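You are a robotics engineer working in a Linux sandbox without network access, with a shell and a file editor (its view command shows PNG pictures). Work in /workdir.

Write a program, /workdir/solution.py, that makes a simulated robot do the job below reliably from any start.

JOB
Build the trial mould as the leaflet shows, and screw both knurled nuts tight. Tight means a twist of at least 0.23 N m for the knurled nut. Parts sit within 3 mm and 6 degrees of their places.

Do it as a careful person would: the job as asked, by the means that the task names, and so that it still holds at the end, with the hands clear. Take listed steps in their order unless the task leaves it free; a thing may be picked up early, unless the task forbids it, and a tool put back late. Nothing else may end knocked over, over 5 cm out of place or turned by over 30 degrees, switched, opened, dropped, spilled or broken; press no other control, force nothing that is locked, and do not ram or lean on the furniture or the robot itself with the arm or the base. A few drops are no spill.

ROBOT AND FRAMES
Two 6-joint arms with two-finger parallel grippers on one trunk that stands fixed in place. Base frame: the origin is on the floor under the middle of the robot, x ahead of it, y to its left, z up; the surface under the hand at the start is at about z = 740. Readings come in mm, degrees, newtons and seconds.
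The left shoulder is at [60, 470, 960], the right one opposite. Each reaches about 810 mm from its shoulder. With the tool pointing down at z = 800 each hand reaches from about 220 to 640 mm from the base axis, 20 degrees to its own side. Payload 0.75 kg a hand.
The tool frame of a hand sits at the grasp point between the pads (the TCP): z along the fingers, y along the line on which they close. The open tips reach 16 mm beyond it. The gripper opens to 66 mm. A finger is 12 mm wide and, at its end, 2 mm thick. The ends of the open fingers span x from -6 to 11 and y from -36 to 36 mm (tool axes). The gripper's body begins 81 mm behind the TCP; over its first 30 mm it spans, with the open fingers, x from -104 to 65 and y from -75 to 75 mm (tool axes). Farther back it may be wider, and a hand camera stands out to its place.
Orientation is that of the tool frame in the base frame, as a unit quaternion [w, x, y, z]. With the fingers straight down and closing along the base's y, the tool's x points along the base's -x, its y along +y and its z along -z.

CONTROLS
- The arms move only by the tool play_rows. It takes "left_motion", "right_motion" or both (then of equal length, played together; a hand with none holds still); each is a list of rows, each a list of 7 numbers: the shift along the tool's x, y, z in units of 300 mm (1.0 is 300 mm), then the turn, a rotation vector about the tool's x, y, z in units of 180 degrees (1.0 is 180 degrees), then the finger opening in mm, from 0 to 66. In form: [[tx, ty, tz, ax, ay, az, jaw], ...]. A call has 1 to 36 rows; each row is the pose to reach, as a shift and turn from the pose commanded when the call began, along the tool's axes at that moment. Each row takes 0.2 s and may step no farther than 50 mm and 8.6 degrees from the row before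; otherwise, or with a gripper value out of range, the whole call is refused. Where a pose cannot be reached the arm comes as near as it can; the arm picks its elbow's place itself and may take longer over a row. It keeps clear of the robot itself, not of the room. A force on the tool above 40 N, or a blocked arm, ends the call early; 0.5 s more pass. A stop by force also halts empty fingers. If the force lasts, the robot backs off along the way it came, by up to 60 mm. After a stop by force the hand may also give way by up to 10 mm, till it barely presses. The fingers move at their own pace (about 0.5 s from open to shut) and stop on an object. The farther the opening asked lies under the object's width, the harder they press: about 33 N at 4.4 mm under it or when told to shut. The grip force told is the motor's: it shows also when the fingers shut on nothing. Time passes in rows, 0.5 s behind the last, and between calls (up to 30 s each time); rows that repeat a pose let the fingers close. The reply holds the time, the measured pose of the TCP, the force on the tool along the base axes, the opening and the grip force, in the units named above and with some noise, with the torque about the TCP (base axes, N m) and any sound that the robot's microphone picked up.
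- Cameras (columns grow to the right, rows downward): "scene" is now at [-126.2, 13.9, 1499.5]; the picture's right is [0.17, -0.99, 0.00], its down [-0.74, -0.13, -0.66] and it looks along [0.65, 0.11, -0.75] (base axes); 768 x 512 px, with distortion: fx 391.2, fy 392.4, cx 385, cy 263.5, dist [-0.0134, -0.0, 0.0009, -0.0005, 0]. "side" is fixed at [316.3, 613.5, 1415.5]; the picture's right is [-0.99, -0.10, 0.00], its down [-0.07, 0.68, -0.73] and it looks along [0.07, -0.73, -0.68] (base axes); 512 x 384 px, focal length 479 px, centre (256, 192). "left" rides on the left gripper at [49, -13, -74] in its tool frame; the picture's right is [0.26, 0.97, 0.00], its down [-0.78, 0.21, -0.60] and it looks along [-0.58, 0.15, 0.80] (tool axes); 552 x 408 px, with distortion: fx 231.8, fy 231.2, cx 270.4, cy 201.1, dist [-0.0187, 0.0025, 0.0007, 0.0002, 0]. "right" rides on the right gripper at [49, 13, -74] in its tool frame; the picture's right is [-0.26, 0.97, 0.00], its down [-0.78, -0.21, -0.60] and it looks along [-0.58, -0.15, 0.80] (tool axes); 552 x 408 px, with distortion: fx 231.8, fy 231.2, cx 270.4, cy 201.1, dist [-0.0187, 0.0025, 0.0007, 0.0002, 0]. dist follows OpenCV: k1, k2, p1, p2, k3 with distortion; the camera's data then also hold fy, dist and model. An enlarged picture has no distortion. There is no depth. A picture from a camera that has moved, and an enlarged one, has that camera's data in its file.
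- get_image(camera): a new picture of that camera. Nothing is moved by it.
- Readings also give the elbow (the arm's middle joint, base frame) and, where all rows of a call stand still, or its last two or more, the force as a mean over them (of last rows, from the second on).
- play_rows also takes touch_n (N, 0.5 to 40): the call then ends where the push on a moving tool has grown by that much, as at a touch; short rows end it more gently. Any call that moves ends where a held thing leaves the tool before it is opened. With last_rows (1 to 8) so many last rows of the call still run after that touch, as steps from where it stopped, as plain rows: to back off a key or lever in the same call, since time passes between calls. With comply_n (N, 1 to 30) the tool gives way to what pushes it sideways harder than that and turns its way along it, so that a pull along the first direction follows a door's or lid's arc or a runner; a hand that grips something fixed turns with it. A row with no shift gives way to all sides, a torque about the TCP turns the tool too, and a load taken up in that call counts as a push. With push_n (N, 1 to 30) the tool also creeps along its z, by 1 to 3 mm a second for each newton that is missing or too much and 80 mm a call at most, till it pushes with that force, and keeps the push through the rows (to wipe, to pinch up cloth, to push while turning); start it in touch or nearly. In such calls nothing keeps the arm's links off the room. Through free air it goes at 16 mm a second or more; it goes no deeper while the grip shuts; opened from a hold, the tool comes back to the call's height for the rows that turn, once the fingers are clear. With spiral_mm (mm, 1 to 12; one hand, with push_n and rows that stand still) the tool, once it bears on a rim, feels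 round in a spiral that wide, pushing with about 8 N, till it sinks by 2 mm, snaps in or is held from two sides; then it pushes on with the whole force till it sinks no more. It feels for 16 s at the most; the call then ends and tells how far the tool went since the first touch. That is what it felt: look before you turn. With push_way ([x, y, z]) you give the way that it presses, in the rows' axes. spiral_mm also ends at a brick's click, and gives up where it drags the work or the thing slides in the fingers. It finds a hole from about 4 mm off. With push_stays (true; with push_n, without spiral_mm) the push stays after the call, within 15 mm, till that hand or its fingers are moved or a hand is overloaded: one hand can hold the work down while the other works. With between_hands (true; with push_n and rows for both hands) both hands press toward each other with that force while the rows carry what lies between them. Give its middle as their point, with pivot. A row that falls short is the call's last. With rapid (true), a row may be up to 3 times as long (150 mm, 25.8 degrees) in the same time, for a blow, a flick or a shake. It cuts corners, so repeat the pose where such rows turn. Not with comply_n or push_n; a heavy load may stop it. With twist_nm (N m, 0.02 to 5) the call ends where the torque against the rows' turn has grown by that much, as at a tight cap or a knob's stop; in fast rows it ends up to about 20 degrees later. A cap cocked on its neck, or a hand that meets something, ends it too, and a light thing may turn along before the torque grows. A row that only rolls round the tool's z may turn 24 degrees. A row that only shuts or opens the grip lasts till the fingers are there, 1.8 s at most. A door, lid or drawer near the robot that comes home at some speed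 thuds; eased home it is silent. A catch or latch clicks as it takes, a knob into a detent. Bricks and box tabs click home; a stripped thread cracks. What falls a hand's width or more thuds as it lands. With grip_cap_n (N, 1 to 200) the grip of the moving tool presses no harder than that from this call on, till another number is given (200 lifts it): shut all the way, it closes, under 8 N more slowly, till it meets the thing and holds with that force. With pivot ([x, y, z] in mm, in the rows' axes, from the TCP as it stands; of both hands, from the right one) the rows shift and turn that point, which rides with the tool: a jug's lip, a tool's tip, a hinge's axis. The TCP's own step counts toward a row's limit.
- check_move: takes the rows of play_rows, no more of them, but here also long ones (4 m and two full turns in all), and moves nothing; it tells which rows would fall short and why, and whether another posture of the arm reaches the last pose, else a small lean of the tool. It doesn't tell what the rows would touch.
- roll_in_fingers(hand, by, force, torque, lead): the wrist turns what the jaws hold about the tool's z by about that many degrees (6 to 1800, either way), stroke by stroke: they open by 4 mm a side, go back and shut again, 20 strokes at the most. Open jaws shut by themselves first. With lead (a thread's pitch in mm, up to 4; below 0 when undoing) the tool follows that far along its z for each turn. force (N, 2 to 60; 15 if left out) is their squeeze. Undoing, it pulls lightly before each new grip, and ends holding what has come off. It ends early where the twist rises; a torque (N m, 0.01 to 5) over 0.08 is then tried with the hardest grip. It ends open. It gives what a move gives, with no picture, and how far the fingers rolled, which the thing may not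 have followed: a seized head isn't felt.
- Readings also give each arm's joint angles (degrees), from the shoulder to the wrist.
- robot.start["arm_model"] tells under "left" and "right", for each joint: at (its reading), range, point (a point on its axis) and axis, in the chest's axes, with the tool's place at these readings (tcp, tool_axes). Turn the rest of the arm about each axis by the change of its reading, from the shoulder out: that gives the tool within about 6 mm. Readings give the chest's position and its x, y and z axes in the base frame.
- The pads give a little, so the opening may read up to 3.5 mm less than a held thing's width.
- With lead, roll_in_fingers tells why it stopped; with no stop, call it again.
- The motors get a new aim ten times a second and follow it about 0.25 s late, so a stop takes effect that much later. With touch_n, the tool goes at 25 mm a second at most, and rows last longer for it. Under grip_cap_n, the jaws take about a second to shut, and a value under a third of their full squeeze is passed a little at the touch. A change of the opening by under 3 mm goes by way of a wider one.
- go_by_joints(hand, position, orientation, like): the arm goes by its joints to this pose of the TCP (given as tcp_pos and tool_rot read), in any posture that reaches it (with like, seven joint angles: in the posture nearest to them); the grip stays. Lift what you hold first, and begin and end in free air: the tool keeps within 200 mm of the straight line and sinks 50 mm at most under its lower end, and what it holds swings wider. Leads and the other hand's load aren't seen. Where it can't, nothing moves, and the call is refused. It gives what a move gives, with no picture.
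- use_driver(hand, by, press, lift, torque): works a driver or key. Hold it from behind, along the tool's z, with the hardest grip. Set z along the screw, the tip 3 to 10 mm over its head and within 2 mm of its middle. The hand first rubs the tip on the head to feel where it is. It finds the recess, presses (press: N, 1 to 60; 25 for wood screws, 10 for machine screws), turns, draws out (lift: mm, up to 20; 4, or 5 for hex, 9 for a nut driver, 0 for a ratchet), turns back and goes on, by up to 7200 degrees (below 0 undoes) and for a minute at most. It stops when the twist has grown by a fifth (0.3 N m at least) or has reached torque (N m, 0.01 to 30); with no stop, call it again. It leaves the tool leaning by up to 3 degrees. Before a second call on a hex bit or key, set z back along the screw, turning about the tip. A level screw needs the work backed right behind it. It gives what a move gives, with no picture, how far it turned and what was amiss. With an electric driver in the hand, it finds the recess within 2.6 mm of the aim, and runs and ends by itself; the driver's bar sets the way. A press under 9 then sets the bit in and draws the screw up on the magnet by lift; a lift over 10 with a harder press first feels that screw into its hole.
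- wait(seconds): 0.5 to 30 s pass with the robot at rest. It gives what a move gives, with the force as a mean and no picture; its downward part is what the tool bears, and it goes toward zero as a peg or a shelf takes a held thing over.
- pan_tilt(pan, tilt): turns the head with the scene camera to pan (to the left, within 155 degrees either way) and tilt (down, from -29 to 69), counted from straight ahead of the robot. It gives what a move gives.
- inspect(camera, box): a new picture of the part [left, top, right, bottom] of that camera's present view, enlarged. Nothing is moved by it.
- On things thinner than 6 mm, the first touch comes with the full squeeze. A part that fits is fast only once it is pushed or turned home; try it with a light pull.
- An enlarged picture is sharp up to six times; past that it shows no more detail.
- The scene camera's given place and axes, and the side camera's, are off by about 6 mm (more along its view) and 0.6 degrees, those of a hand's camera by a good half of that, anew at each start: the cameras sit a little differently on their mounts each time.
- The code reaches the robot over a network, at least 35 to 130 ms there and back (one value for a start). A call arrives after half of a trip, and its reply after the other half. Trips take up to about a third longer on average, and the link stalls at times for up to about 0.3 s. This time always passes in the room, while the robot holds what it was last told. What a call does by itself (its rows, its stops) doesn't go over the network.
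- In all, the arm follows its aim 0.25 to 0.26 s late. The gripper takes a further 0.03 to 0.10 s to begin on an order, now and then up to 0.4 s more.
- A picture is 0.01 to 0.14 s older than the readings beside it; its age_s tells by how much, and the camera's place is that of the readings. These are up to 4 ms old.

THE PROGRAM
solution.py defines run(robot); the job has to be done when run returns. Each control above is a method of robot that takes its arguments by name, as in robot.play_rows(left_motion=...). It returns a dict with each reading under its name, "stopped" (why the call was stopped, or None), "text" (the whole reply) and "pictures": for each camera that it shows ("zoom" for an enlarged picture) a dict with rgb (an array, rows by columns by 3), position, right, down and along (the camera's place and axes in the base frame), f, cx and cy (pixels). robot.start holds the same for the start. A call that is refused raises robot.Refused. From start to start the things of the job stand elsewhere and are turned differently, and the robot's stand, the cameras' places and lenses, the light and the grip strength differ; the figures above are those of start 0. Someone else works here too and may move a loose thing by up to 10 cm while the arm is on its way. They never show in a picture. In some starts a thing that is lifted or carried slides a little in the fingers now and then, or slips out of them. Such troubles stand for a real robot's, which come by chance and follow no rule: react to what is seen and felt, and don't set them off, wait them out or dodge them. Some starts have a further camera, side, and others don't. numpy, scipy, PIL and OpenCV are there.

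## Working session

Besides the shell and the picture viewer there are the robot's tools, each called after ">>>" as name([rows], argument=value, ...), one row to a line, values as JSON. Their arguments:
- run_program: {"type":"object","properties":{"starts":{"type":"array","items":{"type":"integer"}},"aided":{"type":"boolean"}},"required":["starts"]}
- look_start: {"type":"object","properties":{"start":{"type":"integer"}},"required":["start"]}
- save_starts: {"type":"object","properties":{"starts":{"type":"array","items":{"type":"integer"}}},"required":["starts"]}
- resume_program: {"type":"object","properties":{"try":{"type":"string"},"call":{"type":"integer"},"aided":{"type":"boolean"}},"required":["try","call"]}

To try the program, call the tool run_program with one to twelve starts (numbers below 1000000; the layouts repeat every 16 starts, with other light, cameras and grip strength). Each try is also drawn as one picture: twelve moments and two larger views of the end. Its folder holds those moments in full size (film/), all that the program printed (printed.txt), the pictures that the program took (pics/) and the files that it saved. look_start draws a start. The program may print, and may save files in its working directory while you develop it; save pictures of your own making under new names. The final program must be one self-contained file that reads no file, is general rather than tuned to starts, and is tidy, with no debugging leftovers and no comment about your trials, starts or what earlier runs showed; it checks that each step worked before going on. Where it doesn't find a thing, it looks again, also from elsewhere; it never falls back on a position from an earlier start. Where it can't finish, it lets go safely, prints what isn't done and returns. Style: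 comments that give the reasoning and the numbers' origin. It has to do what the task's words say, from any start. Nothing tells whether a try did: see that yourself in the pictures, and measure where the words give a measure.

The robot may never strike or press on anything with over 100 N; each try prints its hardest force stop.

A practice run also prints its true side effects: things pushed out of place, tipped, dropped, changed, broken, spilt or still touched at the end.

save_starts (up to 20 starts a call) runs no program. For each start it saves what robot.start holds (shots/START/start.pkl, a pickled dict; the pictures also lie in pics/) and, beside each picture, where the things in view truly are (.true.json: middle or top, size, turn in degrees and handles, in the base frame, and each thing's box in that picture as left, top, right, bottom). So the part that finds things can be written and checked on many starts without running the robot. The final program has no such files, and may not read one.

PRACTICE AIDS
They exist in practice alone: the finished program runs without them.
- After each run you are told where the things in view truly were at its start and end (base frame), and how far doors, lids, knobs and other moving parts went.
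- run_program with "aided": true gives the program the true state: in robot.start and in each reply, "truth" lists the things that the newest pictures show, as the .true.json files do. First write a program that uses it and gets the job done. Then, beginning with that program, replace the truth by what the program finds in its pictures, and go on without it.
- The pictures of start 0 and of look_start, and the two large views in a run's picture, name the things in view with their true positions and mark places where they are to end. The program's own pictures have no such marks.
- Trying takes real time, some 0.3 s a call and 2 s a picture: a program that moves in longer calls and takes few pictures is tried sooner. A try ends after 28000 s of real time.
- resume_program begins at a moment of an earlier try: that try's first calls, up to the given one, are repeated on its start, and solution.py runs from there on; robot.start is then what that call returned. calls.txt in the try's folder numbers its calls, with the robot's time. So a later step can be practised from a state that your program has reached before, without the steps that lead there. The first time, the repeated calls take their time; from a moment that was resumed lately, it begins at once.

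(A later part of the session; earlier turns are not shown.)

```bash
cd /workdir; cat src/70_hands.py
```

```text
# --------------------------------------------------------------------------
# Handling the parts
# --------------------------------------------------------------------------

class Hands(Eyes):
    """Picks parts up, sets them down, pulls plates and fits parts."""

    def begin(self):
        for arm in self.arms:
            arm.follow(np.linspace(arm.q, inverse(arm.shoulder, arm.parking), 8)[1:])
            arm.resync()
        self.first_survey()

    def park(self, arm):
        if norm(arm.read[:3, 3] - arm.parking[:3, 3]) > 60:
            self.travel(arm, arm.parking)

    def travel(self, arm, goal):
        """Up, across by the joints, and down, as low as clears all by 12 mm."""
        if goal is not arm.parking:
            self.park(next(other for other in self.arms if other is not arm))
        relief, points, start = self.bench.relief([arm.held]), arm.skin()[::2], arm.tool
        # An empty hand goes over all loose parts, as they may have been moved.
        for level in range(int(TABLE + (30 if arm.held else TALLEST + TIP + 12)), 1100, 15):
            a, b = (raised(T, max(0, level - T[2, 3])) for T in (start, goal))
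            ends = [inverse(arm.shoulder, T) for T in (a, b)]
            n = int(max(norm(gap(a, b)[:3]) / 12, np.abs(ends[1] - ends[0]).max() / 6)) + 2
            if all(relief.depth(apply(forward(arm.shoulder, q), points), 12) <= -8
                   for q in np.linspace(*ends, n)):
                break
        path = arm.line(start, a, 25)
        if not arm.in_step:
            arm.follow(path)
            arm.resync()
            path = []
        across = np.linspace(arm.joints(a), arm.joints(b), n // 3 + 2)[1:]
        arm.follow(path + list(across) + arm.line(b, goal, 20))

    def inspect_from(self, arm, T):
        """Goes to a pose and looks. Parts that should show and don't are forgotten."""
        if not arm.calibration.samples:
            # Before its first look a hand may be 15 mm and 6 degrees off.
            first = tool_at(np.array([400, 130 * arm.side, TABLE + 160]), -45 * arm.side, 0)
            self.travel(arm, first)
            self.look(arm)
        self.travel(arm, T)
        shown = self.look(arm)
        for part, (share, count) in shown.items():
            if share < self.GONE and count >= 40 and part in self.bench.loose:
                self.bench.parts.remove(part)
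        return shown

    def hover_over(self, arm, part, T):
        """Goes to where the camera sees a part well, over the pose T, and looks."""
        top = apply(part.pose, part.shape.corners)[:, 2].max()
        rise = max(25, self.bench.relief().depth(apply(T, arm.skin()), 8) + 5,
                   top + 12 + TIP - T[2, 3])
        known = len(self.bench.parts)
        share, _ = self.inspect_from(arm, raised(T, rise)).get(part, (0, 0))
        if share < self.SEEN and part in self.bench.loose:
            self.bench.parts.remove(part)
        if share < self.SEEN or len(self.bench.parts) < known:
            raise Trouble(f"not where it was: {', '.join(self.bench.lacking) or part.name}")

    def grip(self, arm, part, T, width):
        """Looks at a part, comes down on it at the pose T and shuts the fingers."""
        in_part = inv(part.pose) @ T
        arm.jaw = min(66.0, width + PLAY)
        self.hover_over(arm, part, T)
        T = part.pose @ in_part
        above = raised(T, np.clip(part.place[2] + part.shape.high[2] + TIP + 4 - T[2, 3], 8, 25))
        arm.settle(above, 1.5)
        arm.descend(T, 4)
        if abs(arm.tool[2, 3] - T[2, 3]) > 1.2:
            arm.descend(T, 4)
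        if arm.tool[2, 3] - T[2, 3] > 3:
            raise Trouble(f"the fingers didn't get down beside the {part.name}")
        tool = arm.tool
        # Far enough under its width for the full squeeze, and to tell an empty grip.
        arm.set_jaw(width - 12)
        if not -4.5 < arm.width - width < 2:
            raise Trouble(f"the fingers shut to {arm.width:.0f} mm on the {part.name}")
        return tool

    def pick(self, arm, part, hold):
        planned = inv(hold.tool) @ part.pose
        tool = self.grip(arm, part, hold.tool, hold.grip.width)
        arm.held, arm.grip, arm.taken_from = part, planned, part.pose
        arm.grip[[0, 2], 3] = (inv(tool) @ part.pose)[[0, 2], 3]
        arm.take_load(WEIGHTS[part.kind])
        arm.move(raised(arm.tool, 25), 6, learn=0.8)

    def let_go(self, arm):
        arm.set_jaw(arm.width + PLAY)
        arm.held = None

    def set_down(self, arm, pose):
        """Puts the held part on the table."""
        part = arm.held
        self.travel(arm, raised(pose, 14) @ inv(arm.grip))
        arm.descend(raised(pose, 4) @ inv(arm.grip), 4)
        arm.take_load(0)
        arm.descend(raised(pose, -1.5) @ inv(arm.grip), 2.5, learn=0)
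        pose = arm.tool @ arm.grip
        self.let_go(arm)
        yaw = yaw_of(pose) if KINDS[part.kind].period else 0
        part.pose, part.doubt = upright(pose[0, 3], pose[1, 3], TABLE, yaw), 2.0
        arm.move(raised(arm.tool, 30), 8, learn=0)

    def carry(self, part, shift):
        self.pick(shift.arm, part, shift.hold)
        self.set_down(shift.arm, shift.pose)

    def pillar_hold(self, part, tow):
        """The tool's pose, in the base's frame, for pulling it by a pillar."""
        arm, relief = tow.arm, self.bench.relief([part])
        own, points = Relief(self.bench.foreign * 0, [part]), gripper_skin(30)
        hitch, best = apply(part.pose, (tow.hitch, 0, 0)), (np.inf, None)
        way = unit(apply(tow.poses[-1], (tow.hitch, 0, 0)) - hitch)
        for height, tilt, yaw in itertools.product((26, 40, 55), TILTS, range(0, 360, 10)):
            # The pillar creeps along the pads, so it is best pulled square to them,
            # and held 8 mm farther from the tips than other things.
            T = tool_at(hitch + (0, 0, height), yaw, tilt) @ upright(0, 0, 8)
            poses = [pose @ inv(part.pose) @ T for pose in [part.pose] + tow.poses[::-3]]
            cost = strain(arm, T) + height / 25 + 2 * (1 - abs(way @ T[:3, 1]))
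            if (cost < best[0] and all(map(arm.reaches, poses + [raised(T, 90)]))
                    and own.depth(apply(T, points), 3) <= 0
                    and all(relief.depth(apply(P, points), 8) <= 0 for P in poses)):
                best = cost, inv(part.pose) @ T
        if best[1] is None:
            raise Trouble(f"there is no way to take hold of the {part.name}")
        return best[1]

    def tow(self, part, tow):
        """Pulls the base along by a pillar, with a fresh grip every 80 mm."""
        arm, in_part = tow.arm, self.pillar_hold(part, tow)
        arm.jaw = 30.0
        self.hover_over(arm, part, part.pose @ in_part)
        arm.settle(raised(part.pose @ in_part, 20), 2)
        for poses in np.array_split(tow.poses, (len(tow.poses) + 9) // 10):
            arm.move(part.pose @ in_part, 6)
            arm.set_jaw(0)
            if not 7 < arm.width < 12:
                raise Trouble(f"the fingers shut to {arm.width:.0f} mm on a pillar")
            # The drag of some 13 N holds the soft arm back, and is learnt as sag.
            arm.take_load(1)
            for pose in list(poses[1::2]) + [poses[-1]] * 2:
                arm.move(pose @ in_part, 5, learn=0.8)
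                end = arm.tool @ inv(in_part)
                self.bench.move(part, upright(end[0, 3], end[1, 3], TABLE, yaw_of(end)), 10)
            arm.take_load(0)
            arm.relax()
            arm.set_jaw(30)
            self.look(arm)
        arm.move(raised(arm.tool, 100), 12, learn=0)
        part.doubt = max(part.doubt, 2)
        self.look(arm)

    def sink(self, arm, home, short):
        """Lowers the held part onto its pins, till the tool is so many mm short of
        the pose home; with none, till the part is felt to rest there.

        The arm yields about 0.7 N a millimetre, so steps of 9 mm press no harder
        than 7 N. A part that stalls on a chamfer is stirred in. One on a flat rim
        doesn't slide, so it is set down anew, ever farther from the middle.
        """
        def left():
            return arm.tool[2, 3] - home[2, 3] - short

        misses, rim = 0, np.inf
        while True:
            before = left()
            step = min(9, before + (4 if short == 0 else 0))
            arm.descend(raised(arm.tool, -step), 2.5, learn=0)
            if before - left() < 0.5 * step and left() > 1.8:
                misses, rim = (misses + 1, rim) if left() > rim - 2.5 else (0, left())
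                if misses > 24:
                    raise Trouble(f"the {arm.held.name} stuck {left():.1f} mm short")
                if misses:
                    # A sunflower's pattern covers a disc evenly at any count.
                    x, y, _ = turn(2, 137.5 * misses) @ (0.45 * np.sqrt(misses - 1), 0, 0)
                    spot = shifted(home, (x, y, rim + short))
                    arm.peck(spot @ upright(0, 0, 0, 0.4 * np.sin(misses)), 4, 5)
                if left() > rim - 2.5:
                    arm.stir(5, 4)
            elif left() <= 1.8:
                return

    def screw(self, arm, seat):
        def note(what):
            log(what, 'roll %.1f lag %.2f twist %.2f' % (arm.q[5], arm.lag, arm.twist), arm.read[:3, 3], arm.reply[arm.hand + '_ft_force'], arm.width, arm.reply[arm.hand + '_gripper_force'],
                [(t['centre'], t['yaw']) for t in arm.reply['truth'] if 'nut' in t['name'] and t['centre'][2] > 800 or 'base' in t['name']])
        T = frame(turn(2, yaw_of(arm.tool) + 180) @ DOWN, seat[:3, 3] + (0, 0, TIP + 3))
        arm.settle(T, 1.0)
        for stroke in range(7):
            arm.roll(-150 - arm.q[5])
            arm.set_jaw(15)
            try:
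                arm.roll(290 if stroke else 280, twist_nm=0.15)
            except Trouble:
                note('STOP')
            note('turned')
            arm.relax()
            arm.set_jaw(38)
        arm.roll(-150 - arm.q[5])
        arm.set_jaw(15)
        if len(self.bench.mould) == 14:
            for _ in range(40):
                arm.roll(10 if _ < 13 else 2)
                if _ > 11:
                    note('tight')
                if arm.twist > 0.8:
                    break
        else:
            try:
                arm.roll(290, 3, twist_nm=0.15)
            except Trouble:
                note('STOP')
            for _ in range(5):
                arm.roll(1)
                note('tight')
        arm.relax()
        note('relaxed')
        arm.set_jaw(38)
        note('open')

    def fit(self, arm, step):
        """Brings the held part over its seat, threads it on and lets it go there."""
        part, bench = arm.held, self.bench

        def tool_for(height, flip):
            return bench.seat(step) @ upright(0, 0, height, flip) @ inv(arm.grip)

        # A round part is held with the fingers across the mould, like the others.
        if not KINDS[part.kind].period:
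            arm.grip = arm.grip @ upright(0, 0, 0, yaw_of(inv(arm.grip) @ frame(DOWN)))
        flip = min((0, 180), key=lambda flip: abs(inverse(arm.shoulder, tool_for(0, flip))[5]))
        top = TABLE + PILLAR_TOP - bench.seat(step)[2, 3]
        over = tool_for(top + 14, flip)
        if part.shape.radius > 60:
            # A plate hides the mould from the camera, so that is looked at from the side.
            self.inspect_from(arm, min((over @ upright(0, s * 62, 0) for s in BOTH),
                                       key=lambda T: stretch(arm.shoulder, T)))
            arm.move(over)
            self.look(arm)
        else:
            self.inspect_from(arm, over)
        if top > step.entry + 10:
            arm.settle(tool_for(max(step.entry, top - 30) + 6, flip), 1.5)
            self.look(arm)
        for _ in range(3):
            arm.settle(tool_for(step.entry + 4, flip), 0.7)
            self.look(arm)
            if norm(gap(arm.tool, tool_for(0, flip))[:2]) < 0.9:
                break
        home = tool_for(0, flip)
        # Where the hand can't follow it all the way, the part is let go at least
        # 8 mm down its pins, and slides home by itself.
        short = bench.relief([part]).depth(apply(home, gripper_skin(arm.width + PLAY)), 1.5)
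        short = min(short + 1.5, step.entry - 8) if short > 2 else 0
        self.sink(arm, home, 8 if part.kind == "nut" else short)
        arm.take_load(0)
        arm.relax()
        self.let_go(arm)
        if part.kind == "nut":
            self.screw(arm, bench.seat(step))
        bench.parts.remove(part)
        bench.mould[0].doubt = 1.0
        arm.move(raised(arm.tool, 35), 8, learn=0)
        if not self.check_seat(arm):
            raise Trouble(f"the {part.name} isn't seen on its seat")

    def check_seat(self, arm):
        """Looks whether the leaflet's next part is home, and notes it if it is
        there or on its way there."""
        bench = self.bench
        self.look(arm)
        share, part = self.height_on_pins(arm.view, arm.in_view)
        if share < self.SEEN:
            return False
        bench.parts.append(part)
        seat = bench.seat(bench.step)
        if part.place[2] - seat[2, 3] > 3:
            return False
        part.pose, part.doubt = seat, 0.7
        bench.mould.append(part)
        return True
```

```bash
cd /workdir; cat src/50_arm.py src/80_job.py
```

```text
# --------------------------------------------------------------------------
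# Moving an arm
# --------------------------------------------------------------------------

class Trouble(Exception):
    """A step didn't work out; the text says what was seen."""


class Arm:
    """Brings a tool to true poses, and knows what it holds.

    A soft joint rests at its command plus a sag, and lags by a band of friction
    against the way it last moved. Every command is corrected by both, and the
    sag, which changes with posture and load, is learnt from each miss.
    """

    # Degrees per joint, measured at a reach of 500 mm.
    SAG = np.array([0, 1.25, 0.6, 0, 0, 0])
    BAND = np.array([0.3, 0.8, 0.4, 0.1, 0.1, 0.38])
    STILL = np.array([0.03, 0.04, 0.06, 0.06, 0.08, 0.2])   # 0.3 mm: no move at all
    STIFFNESS = np.array([2.0, 3.0, 3.0, 1.0, 1.0, 1.0])    # N m per degree
    # Swing and roll come from one side to a fine pose, so that friction acts alike.
    ASIDE = np.array([0.3, 0, 0, 0, 0, 0.5])
    STRETCH = 575           # the robot stops short at about 594

    def __init__(self, robot, hand):
        self.robot, self.hand = robot, hand
        self.shoulder = (np.array(robot.start["arm_model"][hand]["point"][1])
                         + robot.start["chest position"])
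        self.side = np.sign(self.shoulder[1])
        self.calibration = Calibration(self.shoulder)
        self.sag, self.free_sag, self.jaw = self.SAG.copy(), None, 66.0
        self.held = self.grip = None    # the part, and its pose in the tool's frame
        self.take(robot.start)
        self.mount = inv(self.read) @ told_pose(robot.start["pictures"][hand])
        self.mount_fitted = False
        # Out of the way of the other arm, and of the head's view of the bench.
        self.parking = frame(DOWN, (260, self.side * 520, 1060))
        self.lose_step()

    def take(self, reply):
        w, x, y, z = reply[self.hand + "_tool_rot"]
        self.read = frame(Rotation.from_quat([x, y, z, w]).as_matrix(),
                          reply[self.hand + "_tcp_pos"])
        self.q = inverse(self.shoulder, self.read)
        self.width = reply[self.hand + "_gripper_width"]
        self.squeezes = reply[self.hand + "_gripper_force"] > 8
        self.reply = reply

    @property
    def tool(self):
        return self.calibration.true(self.read)

    def joints(self, T):
        return inverse(self.shoulder, self.calibration.reading(T))

    def distance(self, P):
        """How far points are from the shoulder, seen from above."""
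        return norm(np.asarray(P)[..., :2] - self.shoulder[:2])

    def reaches(self, T):
        if stretch(self.shoulder, T) > self.STRETCH:
            return False
        # The tool rolls by 175 degrees either way and the wrist bends by 126.
        q = inverse(self.shoulder, T)
        return abs(q[5]) < 155 and 20 < q[4] < 118 and abs(q[3]) < 80

    def skin(self):
        """Points on the gripper and on what it holds, in the tool's frame."""
        if not self.held:
            return gripper_skin(self.jaw)
        shape = self.held.shape
        around = skin([box(*np.c_[shape.low, shape.high].ravel())], 8)
        return np.vstack([gripper_skin(self.width), apply(self.grip, around)])

    def lose_step(self):
        """Rows count from the commanded pose, which is unknown at the start and
        after a stop; it can only be guessed."""
        self.command, self.in_step = forward(self.shoulder, self.q - self.sag), False

    def resync(self):
        """A move by joints to where the arm is, in free air, sets it anew."""
        x, y, z, w = Rotation.from_matrix(self.command[:3, :3]).as_quat()
        try:
            self.take(self.robot.go_by_joints(
                hand=self.hand, position=self.command[:3, 3].tolist(), orientation=[w, x, y, z],
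                like=list(self.reply[self.hand + "_joint angles"])))
            self.in_step = True
        except self.robot.Refused:
            pass

    def send(self, poses, **options):
        """Plays commanded poses as rows."""
        rows, last = [], self.command
        for T in poses:
            step = gap(last, T)
            # A row may step 50 mm and 8.6 degrees.
            n = int(max(norm(step[:3]) / 48, np.degrees(norm(step[3:])) / 8.3)) + 1
            rows += [nudged(last, step * k / n, last[:3, 3]) for k in range(1, n + 1)]
            last = T
        for first in range(0, len(rows), 36):
            batch = [inv(self.command) @ T for T in rows[first:first + 36]]
            motion = [np.r_[T[:3, 3] / 300, rotvec(T[:3, :3]) / np.pi, self.jaw].tolist()
                      for T in batch]
            self.take(self.robot.play_rows(**{self.hand + "_motion": motion}, **options))
            self.command = rows[first + len(batch) - 1]
            if self.reply["stopped"]:
                self.lose_step()
                raise Trouble(f"the {self.hand} arm was stopped: {self.reply['stopped']}")
            if "out of reach" in self.reply["text"]:
                self.lose_step()
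                raise Trouble(f"the {self.hand} arm fell short of its aim")

    def follow(self, path, learn=0.3):
        """Leads the readings along a path of joint angles; this share of the
        miss at its end is put down to the sag."""
        way, at, commands = np.zeros(6), self.q, []
        for q in path:
            moves = np.abs(q - at) > self.STILL
            way, at = np.where(moves, np.sign(q - at), way), np.where(moves, q, at)
            commands.append(forward(self.shoulder, q - self.sag + way * self.BAND))
        self.send(commands)
        if self.in_step:
            self.sag += learn * np.clip(self.q - path[-1], -3, 3)

    def line(self, start, end, step):
        """Joint angles along a straight line between true poses."""
        start, end = self.calibration.reading(start), self.calibration.reading(end)
        d = gap(start, end)
        n = int(max(norm(d[:3]) / step, np.degrees(norm(d[3:])) / min(8, step))) + 1
        return [inverse(self.shoulder, nudged(start, d * k / n, start[:3, 3]))
                for k in range(1, n + 1)]

    def move(self, T, step=10, learn=0.3):
        self.follow(self.line(self.tool, T, step), learn)

    def settle(self, T, within):
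        """Comes down onto a pose from just above, anew until the tool is within
        so many mm of it sideways; every move scatters by some 0.5 mm."""
        for attempt in range(6):
            top = self.joints(raised(T, 9))
            down = self.line(raised(T, 9), T, 2.4)
            self.follow([top + self.ASIDE] * 2 + down, 0.5)
            miss = gap(T, self.tool)
            if (np.hypot(norm(miss[:2]), 25 * miss[5]) < within * (1 + 0.15 * attempt)
                    and abs(miss[2]) < 2):
                return

    def descend(self, T, step, learn=0.3):
        """Straight down to the height of a pose, without stirring the other joints."""
        tool = self.tool
        self.follow(self.line(tool, raised(tool, T[2, 3] - tool[2, 3]), step), learn)

    def stir(self, radius, depth):
        """One round of a spiral, aimed so far below where the tool is now."""
        tool, turns = self.tool, np.linspace(0, 1.25, 11)[1:]
        offsets = np.c_[np.cos(2 * np.pi * turns), np.sin(2 * np.pi * turns)]
        offsets *= radius * np.minimum(1, 4 * turns)[:, None]
        self.follow([self.joints(shifted(tool, (x, y, -depth))) for x, y in offsets], learn=0)

    def peck(self, T, lift, depth):
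        """Lifts the tool, brings it over the pose T and aims so far below that."""
        top = self.joints(raised(T, lift))
        self.follow([self.joints(raised(self.tool, lift)), top + self.ASIDE, top + self.ASIDE]
                    + self.line(raised(T, lift), raised(T, -depth), 2.4), learn=0)

    def relax(self):
        """Stops pressing on whatever the tool touches."""
        self.follow([self.q], learn=0)

    def take_load(self, newtons):
        """Expects the sag of so much weight in the fingers from now on."""
        if not self.calibration.load:
            self.free_sag = self.sag.copy()
        torques = -jacobian(self.shoulder, self.q)[2] * newtons * np.degrees(1) / 1000
        self.sag = self.free_sag + torques / self.STIFFNESS
        self.calibration.load = newtons

    def set_jaw(self, opening, **options):
        self.jaw = float(np.clip(opening, 0, 66))
        self.send([self.command], **options)

    def roll(self, degrees, step=8, **options):
        """Turns the last joint alone, clockwise from above if the tool points down."""
        n = int(abs(degrees) / step) + 1
        self.send([self.command @ upright(0, 0, 0, degrees * k / n) for k in range(1, n + 1)],
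                  **options)

    @property
    def twist(self):
        """The torque (N m) against a clockwise roll, with the joint's own friction."""
        return -self.read[:3, 2] @ self.reply[self.hand + "_wrist_torque"]

    @property
    def lag(self):
        """By how many degrees the roll trails its command."""
        return inverse(self.shoulder, self.command)[5] - self.q[5]


# --------------------------------------------------------------------------
# The job
# --------------------------------------------------------------------------

class Job(Hands):
    """Decides what goes where, and in which order.

    The base stands where neither arm can hold its tool upright, which fitting
    and screwing need. So one arm, the builder, first pulls the base towards
    itself, and parts beyond its reach are brought to it as they are needed.
    """

    builder = reach = None      # the arm, and how near to it the far pillar is to come
    fitting = False             # whether a part is on its way to the mould

    def set_aside(self, part, keep_out, far_cost=1.5, pinned=()):
        """Sets a part down outside keep_out, or else moves one thing that
        hinders that. far_cost is for a place beyond the builder's reach."""
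        keep_out = keep_out | footprint(self.bench.mould, 10)
        planner = Planner(self.bench, part, pinned)
        arms = sorted(self.arms, key=lambda arm: arm is not self.builder)
        shift = (planner.shift(arms, keep_out, far_cost)
                 or planner.shift(arms, keep_out, far_cost, range(-44, 45, 2)))
        if shift is None and part.kind in ("core", "cavity"):
            # Too far to be gripped: pulled till a tilt of 24 degrees will do.
            arm = min(self.arms, key=lambda arm: arm.distance(part.place))
            tow = planner.tow(arm, [(0, 0)], min(UPRIGHT_REACH + 35, arm.distance(part.place) - 20))
            if tow:
                return self.tow_or_make_way(part, tow, pinned)
        if shift is None or shift.in_way and len(pinned) > 3:
            raise Trouble(f"there is no way to move the {part.name}")
        if shift.in_way:
            keep_out = keep_out | footprint([part, Body(part.shape, shift.pose)], 16)
            return self.set_aside(shift.in_way[0], keep_out, pinned=(*pinned, part))
        return self.carry(part, shift)

    def tow_or_make_way(self, part, tow, pinned=()):
        if not tow.in_way:
            return self.tow(part, tow)
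        way = footprint([Body(part.shape, pose) for pose in [part.pose] + tow.poses], 12)
        return self.set_aside(max(tow.in_way, key=lambda p: p.shape.radius), way,
                              pinned=(*pinned, part))

    def can_grip(self, part, mould):
        planner = Planner(self.bench, part, mould=mould)
        holds = (planner.hold(arm, GRIPS[part.kind], tilt) for tilt in TILTS for arm in self.arms)
        return any(hold and hold.cost < 4 + bother(hold.in_way) for hold in holds)

    def base_tow(self, arm, reach):
        """A way to pull the base, with the parts that the mould would then shut
        in counted as in the way. Those that can't be had at all cost much."""
        tow = Planner(self.bench, self.bench.mould[0]).tow(arm, PILLARS, reach)
        if tow is None:
            return None
        finished = Body(FINISHED, tow.poses[-1])
        shut_in = [p for p in self.bench.loose
                   if norm(p.place - finished.place) < 220 and p not in tow.in_way
                   and not self.can_grip(p, [finished]) and self.can_grip(p, [])]
        early = [p for p in shut_in if self.can_grip(p, self.bench.mould)]
        beyond = sum(arm.distance(p.place) > UPRIGHT_REACH for p in self.bench.loose)
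        return tow._replace(in_way=tow.in_way + early, cost=tow.cost + beyond + bother(early)
                            + 30 * (len(shut_in) - len(early)))

    def base_in_reach(self):
        """Whether the builder reaches both pillars; if not, takes a step to that end."""
        base = self.bench.mould[0]
        if self.builder and self.builder.distance(apply(base.pose, PILLARS)).max() < self.reach + 14:
            self.bench.finished = Body(FINISHED, base.pose)
            return True
        ways = [(self.builder, self.reach)] if self.builder else itertools.product(
            self.arms, UPRIGHT_REACH - np.array([6, 30, 55]))
        tows = [(tow, reach) for arm, reach in ways for tow in [self.base_tow(arm, reach)] if tow]
        if not tows:
            raise Trouble("there is no way to pull the base within reach")
        tow, self.reach = min(tows, key=lambda pair: pair[0].cost)
        self.builder, self.bench.finished = tow.arm, Body(FINISHED, tow.poses[-1])
        self.tow_or_make_way(base, tow)
        return False

    def fitting_hold(self, part):
        """The builder's hold for fitting a part; if it has none, takes a step to that end."""
        hold = Planner(self.bench, part).hold(self.builder, GRIPS[part.kind][:1])
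        if hold is None or hold.cost - bother(hold.in_way) > 2.9:
            self.set_aside(part, footprint([]), far_cost=12)
        elif hold.in_way:
            self.set_aside(hold.in_way[0], footprint([part], 20), pinned=(part,))
        else:
            return hold
        return None

    def advance(self):
        """Makes one move towards the leaflet's next step."""
        if not self.base_in_reach():
            return
        arm, step = self.builder, self.bench.step
        part = min((p for p in self.bench.loose if p.kind == step.kind),
                   key=lambda p: arm.distance(p.place), default=None)
        if part is None:
            raise Trouble(f"no {KINDS[step.kind].name} is to be found")
        hold = self.fitting_hold(part)
        if hold:
            self.pick(arm, part, hold)
            self.fitting = True
            self.fit(arm, step)
            self.fitting = False

    def clear_hands(self):
        """Puts back what a hand still holds, lets go, and parks both arms."""
        for arm in self.arms:
            if arm.held and arm.squeezes and arm.width > arm.jaw + 4:
                self.set_down(arm, arm.taken_from)
            elif arm.held:
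                self.bench.parts.remove(arm.held)
            arm.take_load(0)
            if arm.held or arm.squeezes:
                self.let_go(arm)
        for arm in sorted(self.arms, key=lambda arm: -arm.read[0, 3]):
            self.park(arm)

    def survey(self):
        """Finds out anew where everything is, with the head and then from above."""
        bench = self.bench
        self.clear_hands()
        view = self.overview()
        self.check_parts(view)
        if self.fitting and bench.step.kind in bench.lacking:
            seat = bench.seat(bench.step)
            self.builder.jaw = 66.0
            self.travel(self.builder, tool_at(np.r_[seat[:2, 3], TABLE + 125],
                                              wrap(yaw_of(seat), 180), 0))
            self.check_seat(self.builder)
        self.fitting = False
        self.find_lacking(view)

    def build(self):
        self.begin()
        troubles, unsure = 0, False
        for _ in range(100):
            try:
                if unsure or self.bench.lacking:
                    self.survey()
                unsure = False
                if self.bench.step is None:
                    break
                self.advance()
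            except Trouble as trouble:
                print(trouble)
                troubles, unsure = troubles + 1, True
                if troubles > 4:
                    break
        self.clear_hands()


def run(robot):
    Job(robot).build()
```

```bash
cd /workdir; cat src/55_bench.py src/60_plan.py src/65_eyes.py
```

```text
# --------------------------------------------------------------------------
# A map of the bench, a cell to the millimetre
# --------------------------------------------------------------------------

MAP_CORNER, MAP_SIZE = np.array([100, -700]), np.array([800, 1400])


def cells(P):
    """The map's rows and columns under points."""
    index = np.clip(np.rint(np.asarray(P)[..., :2] - MAP_CORNER), 0, MAP_SIZE - 1).astype(int)
    return index[..., 0], index[..., 1]


def paint(image, corners, value=1):
    """Fills what lies under the hull of these corners."""
    outline = cv2.convexHull(np.column_stack(cells(corners)[::-1]).astype(np.int32))
    return cv2.fillConvexPoly(image, outline, value)


def footprint(bodies, grow=0):
    mask = np.zeros(MAP_SIZE, np.uint8)
    for body in bodies:
        paint(mask, apply(body.pose, body.shape.corners))
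    return grown(mask, grow)


def grown(mask, mm):
    return room_in(mask == 0) <= mm


def room_in(mask):
    """For each cell, how far the nearest one outside the mask is."""
    return cv2.distanceTransform(mask.astype(np.uint8), cv2.DIST_L2, 5)


class Relief:
    """The heights of all that stands on the table. Nothing overhangs in it, so
    a pose that is clear can be reached from straight above."""

    CLEARANCES = (8, 5, 3, 1.5)

    def __init__(self, foreign, bodies):
        heights = np.zeros(MAP_SIZE, np.uint8)
        solids = [apply(b.pose, corners) for b in bodies for corners in b.shape.solids]
        for corners in sorted(solids, key=lambda c: c[:, 2].max()):
            paint(heights, corners, int(np.clip(corners[:, 2].max() - TABLE + 0.5, 1, 255)))
        self.grown = {0: np.maximum(heights, foreign)}

    def depth(self, points, mm):
        """By how much the points would have to rise to clear all by mm."""
        if mm not in self.grown:
            self.grown[mm] = cv2.dilate(self.grown[0], disc(mm + 0.5))
        heights = self.grown[mm][cells(points)].astype(float)
        return (TABLE + heights + mm * (heights > 0) - points[..., 2]).max()

    def clearance(self, points):
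        return next((mm for mm in self.CLEARANCES if self.depth(points, mm) <= 0), 0)


class Bench:
    """The parts, the free table, and the heights of what doesn't belong to the job."""

    def __init__(self):
        self.parts = []
        self.mould = []                 # the base and what has been fitted to it
        self.finished = None            # the room that the mould will take in the end
        self.work_area = np.zeros(MAP_SIZE, bool)
        self.free = self.foreign = None

    def of_kind(self, kind):
        return [part for part in self.parts if part.kind == kind]

    @property
    def loose(self):
        return [part for part in self.parts if part not in self.mould and part.kind != "block"]

    @property
    def fixed(self):
        return [part for part in self.parts if part not in self.loose]

    @property
    def lacking(self):
        """The kind of each part whose place isn't known."""
        return [kind for kind in KINDS for _ in range(KINDS[kind].count - len(self.of_kind(kind)))]

    @property
    def step(self):
        """The leaflet's next step, or None."""
        return STEPS[len(self.mould) - 1] if len(self.mould) <= len(STEPS) else None

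    def seat(self, step):
        holder = self.of_kind(step.on)[0]
        yaw = yaw_of(holder.pose if KINDS[step.on].period else self.mould[0].pose)
        return upright(*apply(holder.pose, step.seat), yaw)

    def move(self, part, pose, doubt):
        """Notes a new pose of a part; the base takes the whole mould along."""
        change = pose @ inv(part.pose)
        for member in self.mould if part in self.mould else [part]:
            member.pose = change @ member.pose
        part.doubt = doubt

    def relief(self, without=()):
        return Relief(self.foreign, [part for part in self.parts if part not in without])

    def chart(self, view):
        """Works out the free table from an overview whose parts are known."""
        x, y = np.indices(MAP_SIZE) + MAP_CORNER[:, None, None]
        uv = view.project(np.dstack([x, y, np.full(x.shape, TABLE)])).astype(np.float32)

        def on_map(mask):
            return cv2.remap(mask.astype(np.uint8), uv, None, cv2.INTER_NEAREST)

        # The edges of a part's shadow, and its reflection, reach 10 pixels out.
        table = on_map(view.bare | silhouette(view, self.parts, 10))
        # What is broad and has table in front of it stands up, like the leaflet;
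        # what is broad and hasn't lies beyond the table's edge.
        broad = cv2.morphologyEx(1 - table, cv2.MORPH_OPEN, disc(22))
        tall = broad * (np.cumsum(table, 0) > 60)
        # The pillars hide strips of the leaflet, and cut off the table between them.
        for operation, width in ((cv2.MORPH_OPEN, 15), (cv2.MORPH_CLOSE, 61), (cv2.MORPH_OPEN, 85)):
            tall = cv2.morphologyEx(tall, operation, np.ones((1, width), np.uint8))
        table |= on_map(view.plain & silhouette(view, self.of_kind("base"), 45))
        # Specks and the edges of shadows are thinner than the hoses, which lie flat.
        other = cv2.morphologyEx(1 - table, cv2.MORPH_OPEN, disc(3))
        # Parts stand on the table, so it surely lies between them.
        self.work_area |= grown(paint(np.zeros(MAP_SIZE, np.uint8), np.vstack(
            [apply(part.pose, part.shape.corners) for part in self.parts])), 30)
        self.free = self.work_area & (other == 0) & (tall == 0)
        # The leaflet, behind the middle of the parts, leans back by 30 degrees;
        # the boxes beside it are 90 mm high and have another leaflet behind them.
        depth = np.cumsum(tall, 0, int)
        _, labels = cv2.connectedComponents((tall * (depth < 60)).astype(np.uint8))
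        behind = labels[:, int(np.nonzero(self.work_area)[1].mean())].max()
        leaflet = (labels == behind).any(0) & (behind > 0)
        height = np.where(leaflet, 15 + 1.75 * depth, np.maximum(91, 1.75 * (depth - 60)))
        if leaflet.any():
            # Its top is nearer to the camera, but it is no wider than its foot.
            foot = tall.argmax(0)
            height[:, leaflet & (foot > np.median(foot[leaflet]) + 25)] = 0
        self.foreign = np.where(tall, np.minimum(height, 255), 20 * (other > broad)).astype(np.uint8)


# --------------------------------------------------------------------------
# Planning grips, places on the table, and the base's way into reach
# --------------------------------------------------------------------------

# How a part may be held: the line of closing as a turn from its y axis (None
# for any), its width there, and the fingertips' height over its underside. The
# first of each kind keeps the fingers clear of the mould when the part is home.
Grip = collections.namedtuple("Grip", "across width height")
GRIPS = {
    "ejector": [Grip(0, 50, 3), Grip(90, 47, 45)],
    "spring": [Grip(None, 14.2, 10)],
    "riser": [Grip(0, 56, 19), Grip(90, 26, 19)],
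    "core": [Grip(0, 56, 3)],
    "insert": [Grip(0, 30, 13), Grip(90, 26, 10)],
    "cavity": [Grip(0, 56, 3)],
    "bush": [Grip(None, 24, 17.5)],
    "sprue": [Grip(None, 24, 18.5)],
    "ring": [Grip(None, 50, 2)],
    "nut": [Grip(None, 27.6, 8)],
}
PLAY = 10                   # mm that the fingers open wider than the part
TILTS = (0, 12, -12, 24, -24, 35, -35, 44, -44)     # beyond these the palm meets the table
UPRIGHT_REACH = 548         # from the shoulder, with the tool upright over the pillars

# A way to do something, with the loose parts that have to go first. Costs are
# counted so that setting a small part aside is 2.
Hold = collections.namedtuple("Hold", "tool grip in_way cost")
Shift = collections.namedtuple("Shift", "arm hold pose in_way cost")
Tow = collections.namedtuple("Tow", "arm hitch poses in_way cost")


def bother(parts):
    """The cost of setting parts aside; there is little room for large ones."""
    return sum(max(2, part.shape.radius / 14) for part in parts)


def marks(parts, mm):
    """A map with one bit for each part, set within mm of it."""
    return sum((footprint([part], mm).astype(np.int32) << k for k, part in enumerate(parts)),
               np.zeros(MAP_SIZE, np.int32))


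def marked(parts, bits):
    return [part for k, part in enumerate(parts) if bits >> k & 1]


def strain(arm, T):
    """The cost of a nearly straight arm, a tilted tool and a rolled wrist."""
    return (max(0, stretch(arm.shoulder, T) - 545) / 25 + ((180 - lean_of(T)) / 30) ** 1.5
            + (inverse(arm.shoulder, T)[5] / 200) ** 2)


class Planner:
    """Finds ways to grip and move one part. Pinned parts have to stay, and
    the bodies given as mould stand in for the mould as it is now."""

    def __init__(self, bench, part, pinned=(), mould=None):
        self.bench, self.part = bench, part
        self.movable = [p for p in bench.loose if p is not part and p not in pinned]
        self.staying = [p for p in bench.parts if p is not part and p not in self.movable]
        if mould is not None:
            self.staying = [p for p in self.staying if p not in bench.mould] + mould
        self.relief = Relief(bench.foreign, self.staying)

    def hindrance(self, arm, T, points):
        """What it costs to have the gripper at T, and the loose parts in its way.
        From 5 mm of clearance on, the arm's scatter matters little."""
        if not (arm.reaches(T) and arm.reaches(raised(T, 40))):
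            return np.inf, []
        points = apply(T, points)
        cost = {8: 0, 5: 0.3, 3: 1.2, 1.5: 3, 0: np.inf}[self.relief.clearance(points)]
        low = points[points[:, 2] < TABLE + 70]
        gaps = {p: p.distance(low) for p in self.movable if norm(p.middle - T[:3, 3]) < 250}
        cost += sum(max(0, 8 - mm) / 6 for mm in gaps.values())
        return cost + strain(arm, T), [p for p, mm in gaps.items() if mm < 3.5]

    def hold(self, arm, grips, tilt=0, pose=None):
        """The best way for an arm to grip the part at this tilt, or None."""
        best, pose = Hold(None, None, [], np.inf), self.part.pose if pose is None else pose
        for grip in grips:
            points = gripper_skin(grip.width + PLAY)
            turns = range(0, 360, 10) if grip.across is None else (grip.across, grip.across + 180)
            for yaw in turns:
                T = tool_at(pose[:3, 3] + (0, 0, grip.height), yaw_of(pose) + yaw, tilt)
                cost, in_way = self.hindrance(arm, T, points)
                cost += bother(in_way) + 0.4 * grips.index(grip)
                if cost < best.cost:
                    best = Hold(T, grip, in_way, cost)
        return best if best.grip else None

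    def places(self, keep_out, wish):
        """Places on the table as rows of cost, x, y, yaw and the marks of the
        parts in the way. Room around counts, and so does the wish for x and y."""
        shape, period = self.part.shape, KINDS[self.part.kind].period
        allowed = self.bench.free & ~footprint(self.staying) & ~keep_out
        least, room = room_in(allowed), room_in(allowed & ~footprint(self.movable))
        others = marks(self.movable, 9)
        xy = np.argwhere(least[::10, ::10] > shape.high[:2].min() + 6) * 10 + MAP_CORNER
        under = shape.points[::24] * (1, 1, 0)
        found = []
        for yaw in np.arange(0, max(period, 1), 15):
            at = cells(xy[:, None] + (np.vstack([under, under / 3]) @ turn(2, yaw).T)[:, :2])
            met = np.bitwise_or.reduce(others[at], 1)
            cost = ((28 - np.minimum(room[at].min(1), 28)) / 10 + wish(xy)
                    + norm(xy - self.part.place[:2]) / 400
                    + sum(bother([p]) * (met >> k & 1) for k, p in enumerate(self.movable)))
            found.append(np.c_[cost, xy, np.full(len(xy), yaw), met][least[at].min(1) > 6])
        return np.vstack(found)

    def shift(self, arms, keep_out, far_cost, tilts=TILTS):
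        """The best way to set the part down elsewhere, or None. It keeps its tilt
        to the fingers, so the hold has to suit both places. The first arm is to
        take it up later; a place beyond that one's reach costs far_cost."""
        def beyond(xy):
            first, second = (arm.distance(xy) > UPRIGHT_REACH + 10 for arm in arms)
            return first * (far_cost + 2 * second)

        @functools.lru_cache(None)
        def next_grip(x, y, yaw):
            near = [arm for arm in arms if arm.distance((x, y)) <= UPRIGHT_REACH + 10]
            if not near:
                return 0
            hold = later.hold(near[0], GRIPS[self.part.kind][:1], 0, upright(x, y, TABLE, yaw))
            return min(hold.cost, 20) / 2 if hold and hold.cost < 2.5 + bother(hold.in_way) else 15

        later = Planner(self.bench, self.part, mould=[self.bench.finished])
        best = Shift(None, None, None, [], np.inf)
        period = KINDS[self.part.kind].period
        turns = np.arange(0, 360, period or 30)
        places = self.places(keep_out, beyond)
        costs, x, y, yaw, met = np.repeat(places, len(turns), 0).T
        yaw = yaw + np.tile(turns, len(places))
        for tilt, arm in itertools.product(tilts, arms):
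            hold = self.hold(arm, GRIPS[self.part.kind], tilt)
            if hold is None:
                continue
            tool, points = inv(self.part.pose) @ hold.tool, gripper_skin(hold.grip.width + PLAY)
            wrist = apply(tool, (0, 0, -HAND))
            reach = np.hypot(arm.distance(riding(np.c_[x, y, np.radians(yaw)], [wrist])[:, 0]),
                             TABLE + wrist[2] - arm.shoulder[2])
            bound = costs + hold.cost + np.maximum(0, reach - 545) / 25
            for i in [i for i in np.argsort(bound) if reach[i] < arm.STRETCH][:200]:
                if bound[i] + (abs(tilt) / 30) ** 1.5 > best.cost - 0.1:
                    break
                pose = upright(x[i], y[i], TABLE, yaw[i])
                cost, near = self.hindrance(arm, pose @ tool, points)
                in_way = hold.in_way + marked(self.movable, int(met[i]))
                near = [p for p in near if p not in in_way]
                cost += costs[i] + hold.cost + bother(near)
                if cost < best.cost:
                    cost += next_grip(x[i], y[i], yaw[i] % period if period else 0)
                if cost < best.cost:
                    best = Shift(arm, hold, pose, in_way + near, cost)
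        return best if best.arm else None

    def tow(self, arm, points, reach):
        """The cheapest way, of two straight stretches, to pull a plate by the near
        one of its pillars or holes till these points of it are within reach."""
        part, step, steps, margin = self.part, 8, np.arange(40), 12
        hitch = min((s * PILLAR for s in BOTH),
                    key=lambda x: arm.distance(apply(part.pose, (x, 0, 0))))
        first, length, second = np.array(list(itertools.product(
            range(-90, 91, 15), range(0, 20, 3), range(-135, 136, 15)))).T[..., None]
        heading = np.radians(yaw_of(part.pose) + 180 * (hitch < 0)
                             + np.where(steps < length, first, second))
        states = trailer(part, hitch, step * np.dstack([np.cos(heading), np.sin(heading)]))
        there = arm.distance(riding(states, points)).max(-1) <= reach
        last = there.argmax(1)
        # Pushed rather than pulled, a plate would swing round unforeseeably.
        pushed = np.cos(heading - states[..., 2]) * np.sign(hitch) < -0.1
        pushed &= steps <= last[:, None]
        # Where the plate stands now there is room, however close its neighbours are.
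        elsewhere = ~footprint([part], 5)
        staying = [p for p in self.staying if not {p, part} <= set(self.bench.mould)]
        barred = grown(~self.bench.free | footprint(staying), margin) & elsewhere
        others = marks(self.movable, margin + 3) * elsewhere
        outline = part.shape.points[part.shape.points[:, 2] == 0][::20]
        best = Tow(None, hitch, [], [], np.inf)
        for i in np.flatnonzero(there.any(1) & ~pushed.any(1)):
            way = states[i, :last[i] + 1]
            at = cells(riding(way, outline))
            in_way = marked(self.movable, np.bitwise_or.reduce(others[at], None))
            cost = (bother(in_way) + len(way) * step / 50
                    + abs(np.degrees(way[-1, 2]) - yaw_of(part.pose)) / 30)
            if cost < best.cost and not barred[at].any():
                best = Tow(arm, hitch, [upright(x, y, TABLE, np.degrees(yaw)) for x, y, yaw in way],
                           in_way, cost)
        return best if best.arm else None


def trailer(part, hitch, moves):
    """Where a plate goes when its point at x = hitch is moved by these steps
    (ways x steps x 2): its x, y and yaw in radians after each. Friction spread
    evenly under it resists a turn as if it acted at 0.53 of the half diagonal."""
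    c = 0.53 * norm(part.shape.high[:2])
    at = apply(part.pose, (hitch, 0, 0))[:2] + np.cumsum(moves, 1)
    yaw, yaws = np.full(len(moves), np.radians(yaw_of(part.pose))), []
    for dx, dy in moves.transpose(1, 2, 0):
        yaw = yaw + hitch * (np.cos(yaw) * dy - np.sin(yaw) * dx) / (hitch ** 2 + c ** 2)
        yaws.append(yaw)
    yaws = np.array(yaws).T
    return np.dstack([at - hitch * np.dstack([np.cos(yaws), np.sin(yaws)]), yaws])


def riding(states, points):
    """Points (x, y) of a plate at each of its states (x, y, yaw)."""
    c, s = np.cos(states[..., 2:]), np.sin(states[..., 2:])
    x, y = np.asarray(points, float)[:, :2].T
    return np.stack([states[..., :1] + c * x - s * y, states[..., 1:2] + s * x + c * y], -1)


# --------------------------------------------------------------------------
# Looking
# --------------------------------------------------------------------------

class Eyes:
    """Keeps the map of the bench and the arms' calibrations up to date."""

    FOUND = 0.4             # true parts have merits of 0.45 to 0.9
    GONE = 0.2              # bare table agrees with a part's edges by some 0.1
    SEEN = 0.35             # and the hands' cameras show over half of their edges

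    def __init__(self, robot):
        self.robot, self.bench = robot, Bench()
        self.arms = [Arm(robot, hand) for hand in ("left", "right")]
        self.head = None    # the head's camera, once it looks at the bench
        self.mirages = []   # what was taken for a part, but wasn't one

    def enlarged(self, points):
        """The head's picture of the region around these points."""
        uv = self.head.project(points)
        middle, size = (uv.min(0) + uv.max(0)) / 2, np.ptp(uv, axis=0)
        half = max(size[0] / 3, size[1] / 2) * np.array([1.5, 1])
        box = [int(v) for v in np.r_[middle - half, middle + half]]
        return self.robot.inspect(camera="scene", box=box)["pictures"]["zoom"]

    def overview(self):
        """Two enlargements cover all that the arms reach on the bench."""
        halves = [self.enlarged([(x, s * y, z) for x, z in ((230, 740), (720, 790), (660, 860))
                                 for y in (-45, 470)]) for s in BOTH]
        return Overview(joined(*halves), self.head.pose)

    def find_lacking(self, view, hiding=()):
        for kind in self.bench.lacking:
            merit, part = view.find(kind, self.bench.parts + self.mirages + list(hiding))
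            if merit > self.FOUND:
                part.doubt = 2.0
                self.bench.parts.append(part)

    def first_survey(self):
        self.robot.pan_tilt(pan=0, tilt=50)
        picture = self.robot.get_image(camera="scene")["pictures"]["scene"]
        self.head = Lens(picture, told_pose(picture))
        view, parts = self.overview(), self.bench.parts
        self.find_lacking(view)
        # The parts' sizes and heights show how the camera really stands.
        camera = Free([view], view.eye, np.array([6, 6, 8, 0.5, 0.5, 0.5]))
        for _ in range(2):
            fine_fit([(view, p) for p in parts], [camera] + [p.sliding(15) for p in parts], parts, 1)
        for part in parts:
            part.doubt = 1.0
        self.head.pose = view.pose
        self.bench.mould = self.bench.of_kind("base")
        self.bench.chart(view)

    def check_parts(self, view):
        """Forgets the parts that an overview shows to be gone."""
        bench = self.bench
        for part in bench.mould[:1] + [p for p in bench.parts if p not in bench.mould]:
            group = bench.mould if part in bench.mould else [part]
            slide = part.sliding(max(part.doubt, 1.5))
            slide.members = group
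            coarse_fit([Trace(view, p, bench.parts) for p in group], slide, 1, 1500)
            fine_fit([(view, p) for p in group], [slide], bench.parts, 1)
            part.doubt = 1.0
            share, count = agreement([view], group, bench.parts)
            # What the mould hides is left to the hands' cameras.
            if share < self.SEEN and count > 0.5 * len(Trace(view, part, [])) and group == [part]:
                bench.parts.remove(part)
        bench.mould = bench.mould if len(bench.mould) > 1 else bench.of_kind("base")

    def height_on_pins(self, view, others):
        """How high over its seat the next part is seen, and how well."""
        step, best = self.bench.step, (0.0, None)
        for height in np.arange(0, step.entry + 4, 4):
            part = Part(step.kind, raised(self.bench.seat(step), height))
            free = Free([part], part.middle, np.array([0.7, 0.7, 2.5, 1, 1, 1]))
            fine_fit([(view, part)], [free], others, 1.5)
            share, count = agreement([view], [part], others)
            # A few edges could be anything's.
            best = max(best, (share * count / (count + 10), part), key=lambda b: b[0])
        return best

    def fit_mount(self, arm, picture):
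        """How a hand's camera really sits on it, from the fingers' edges."""
        view = View(picture, arm.mount)
        fingers = [Body(OUTLINES[s], upright(0, s * arm.width / 2, 0)) for s in BOTH]
        camera = Free([view], view.eye, np.array([3.5, 3.5, 3.5, 0.3, 0.3, 0.3]))
        coarse_fit([Trace(view, finger, []) for finger in fingers], camera, 1, 1000)
        fine_fit([(view, finger) for finger in fingers], [camera], [])
        arm.mount, arm.mount_fitted = view.pose, True

    def fit_held(self, arm, view, tool, fingers):
        """Where the held part sits in the fingers. They centre it and square it
        to their pads, but it can slide and turn between them."""
        part = arm.held
        part.pose = tool @ arm.grip
        free = Free([part], apply(tool, (PAD_X, 0, TIP - 4)),
                    np.array([1.5, 0.3, 1.5, 0.5, 2.5, 0.5]), tool[:3, :3])
        coarse_fit([Trace(view, part, fingers)], free, 1, 1000)
        fine_fit([(view, part)], [free], fingers, 0.8)
        arm.grip = inv(tool) @ part.pose

    def look(self, arm):
        """Finds the hand's true pose, and the parts', from a picture of its
        camera. Returns how well each part in view agrees with the picture."""
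        picture = self.robot.get_image(camera=arm.hand)["pictures"][arm.hand]
        if not arm.mount_fitted:
            self.fit_mount(arm, picture)
        offset, spread = arm.calibration.offset(arm.read)
        tool = nudged(arm.read, offset, arm.read[:3, 3])
        view = View(picture, tool @ arm.mount)
        riding = gripper(tool, arm.width)[:2]
        if arm.held:
            self.fit_held(arm, view, tool, riding)
            riding.append(arm.held)
        parts = [p for p in self.bench.parts if p is not arm.held]
        everything, mould = parts + riding, self.bench.mould
        traces = {p: t for p in parts for t in [Trace(view, p, everything)] if len(t) >= 12}

        hand = Free([view] + riding, tool[:3, 3], spread)
        groups = [[p] for p in traces if p not in mould] + [mould] * any(p in traces for p in mould)
        coarse_fit([traces[p] for group in groups if group[0].doubt < 2.5
                    for p in group if p in traces], hand, 1, 1500)
        slides, shown = [], {}
        for group in groups:
            slide = group[0].sliding()
            slide.members = group
            if group[0].doubt >= 1.5:
                coarse_fit([traces[p] for p in group if p in traces], slide, 1, 1000)
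            slides.append(slide)
        # Fitted parts have a little play on their pins.
        plays = [p.sliding() for p in mould[1:] if p in traces]
        left = fine_fit([(view, p) for p in traces], [hand] + slides + plays, everything)
        for k, slide in enumerate(slides + plays, 1):
            part = slide.members[0]
            share = np.sqrt(np.diag(left)[6 * k:6 * k + 2].max())
            part.doubt = max(0.4, part.doubt * share)
        for part in traces:
            shown[part] = agreement([view], [part], everything)
        arm.calibration.add(arm.read, view.pose @ inv(arm.mount),
                            hand.basis @ left[:6, :6] @ hand.basis.T)
        arm.view, arm.in_view = view, everything
        return shown
```

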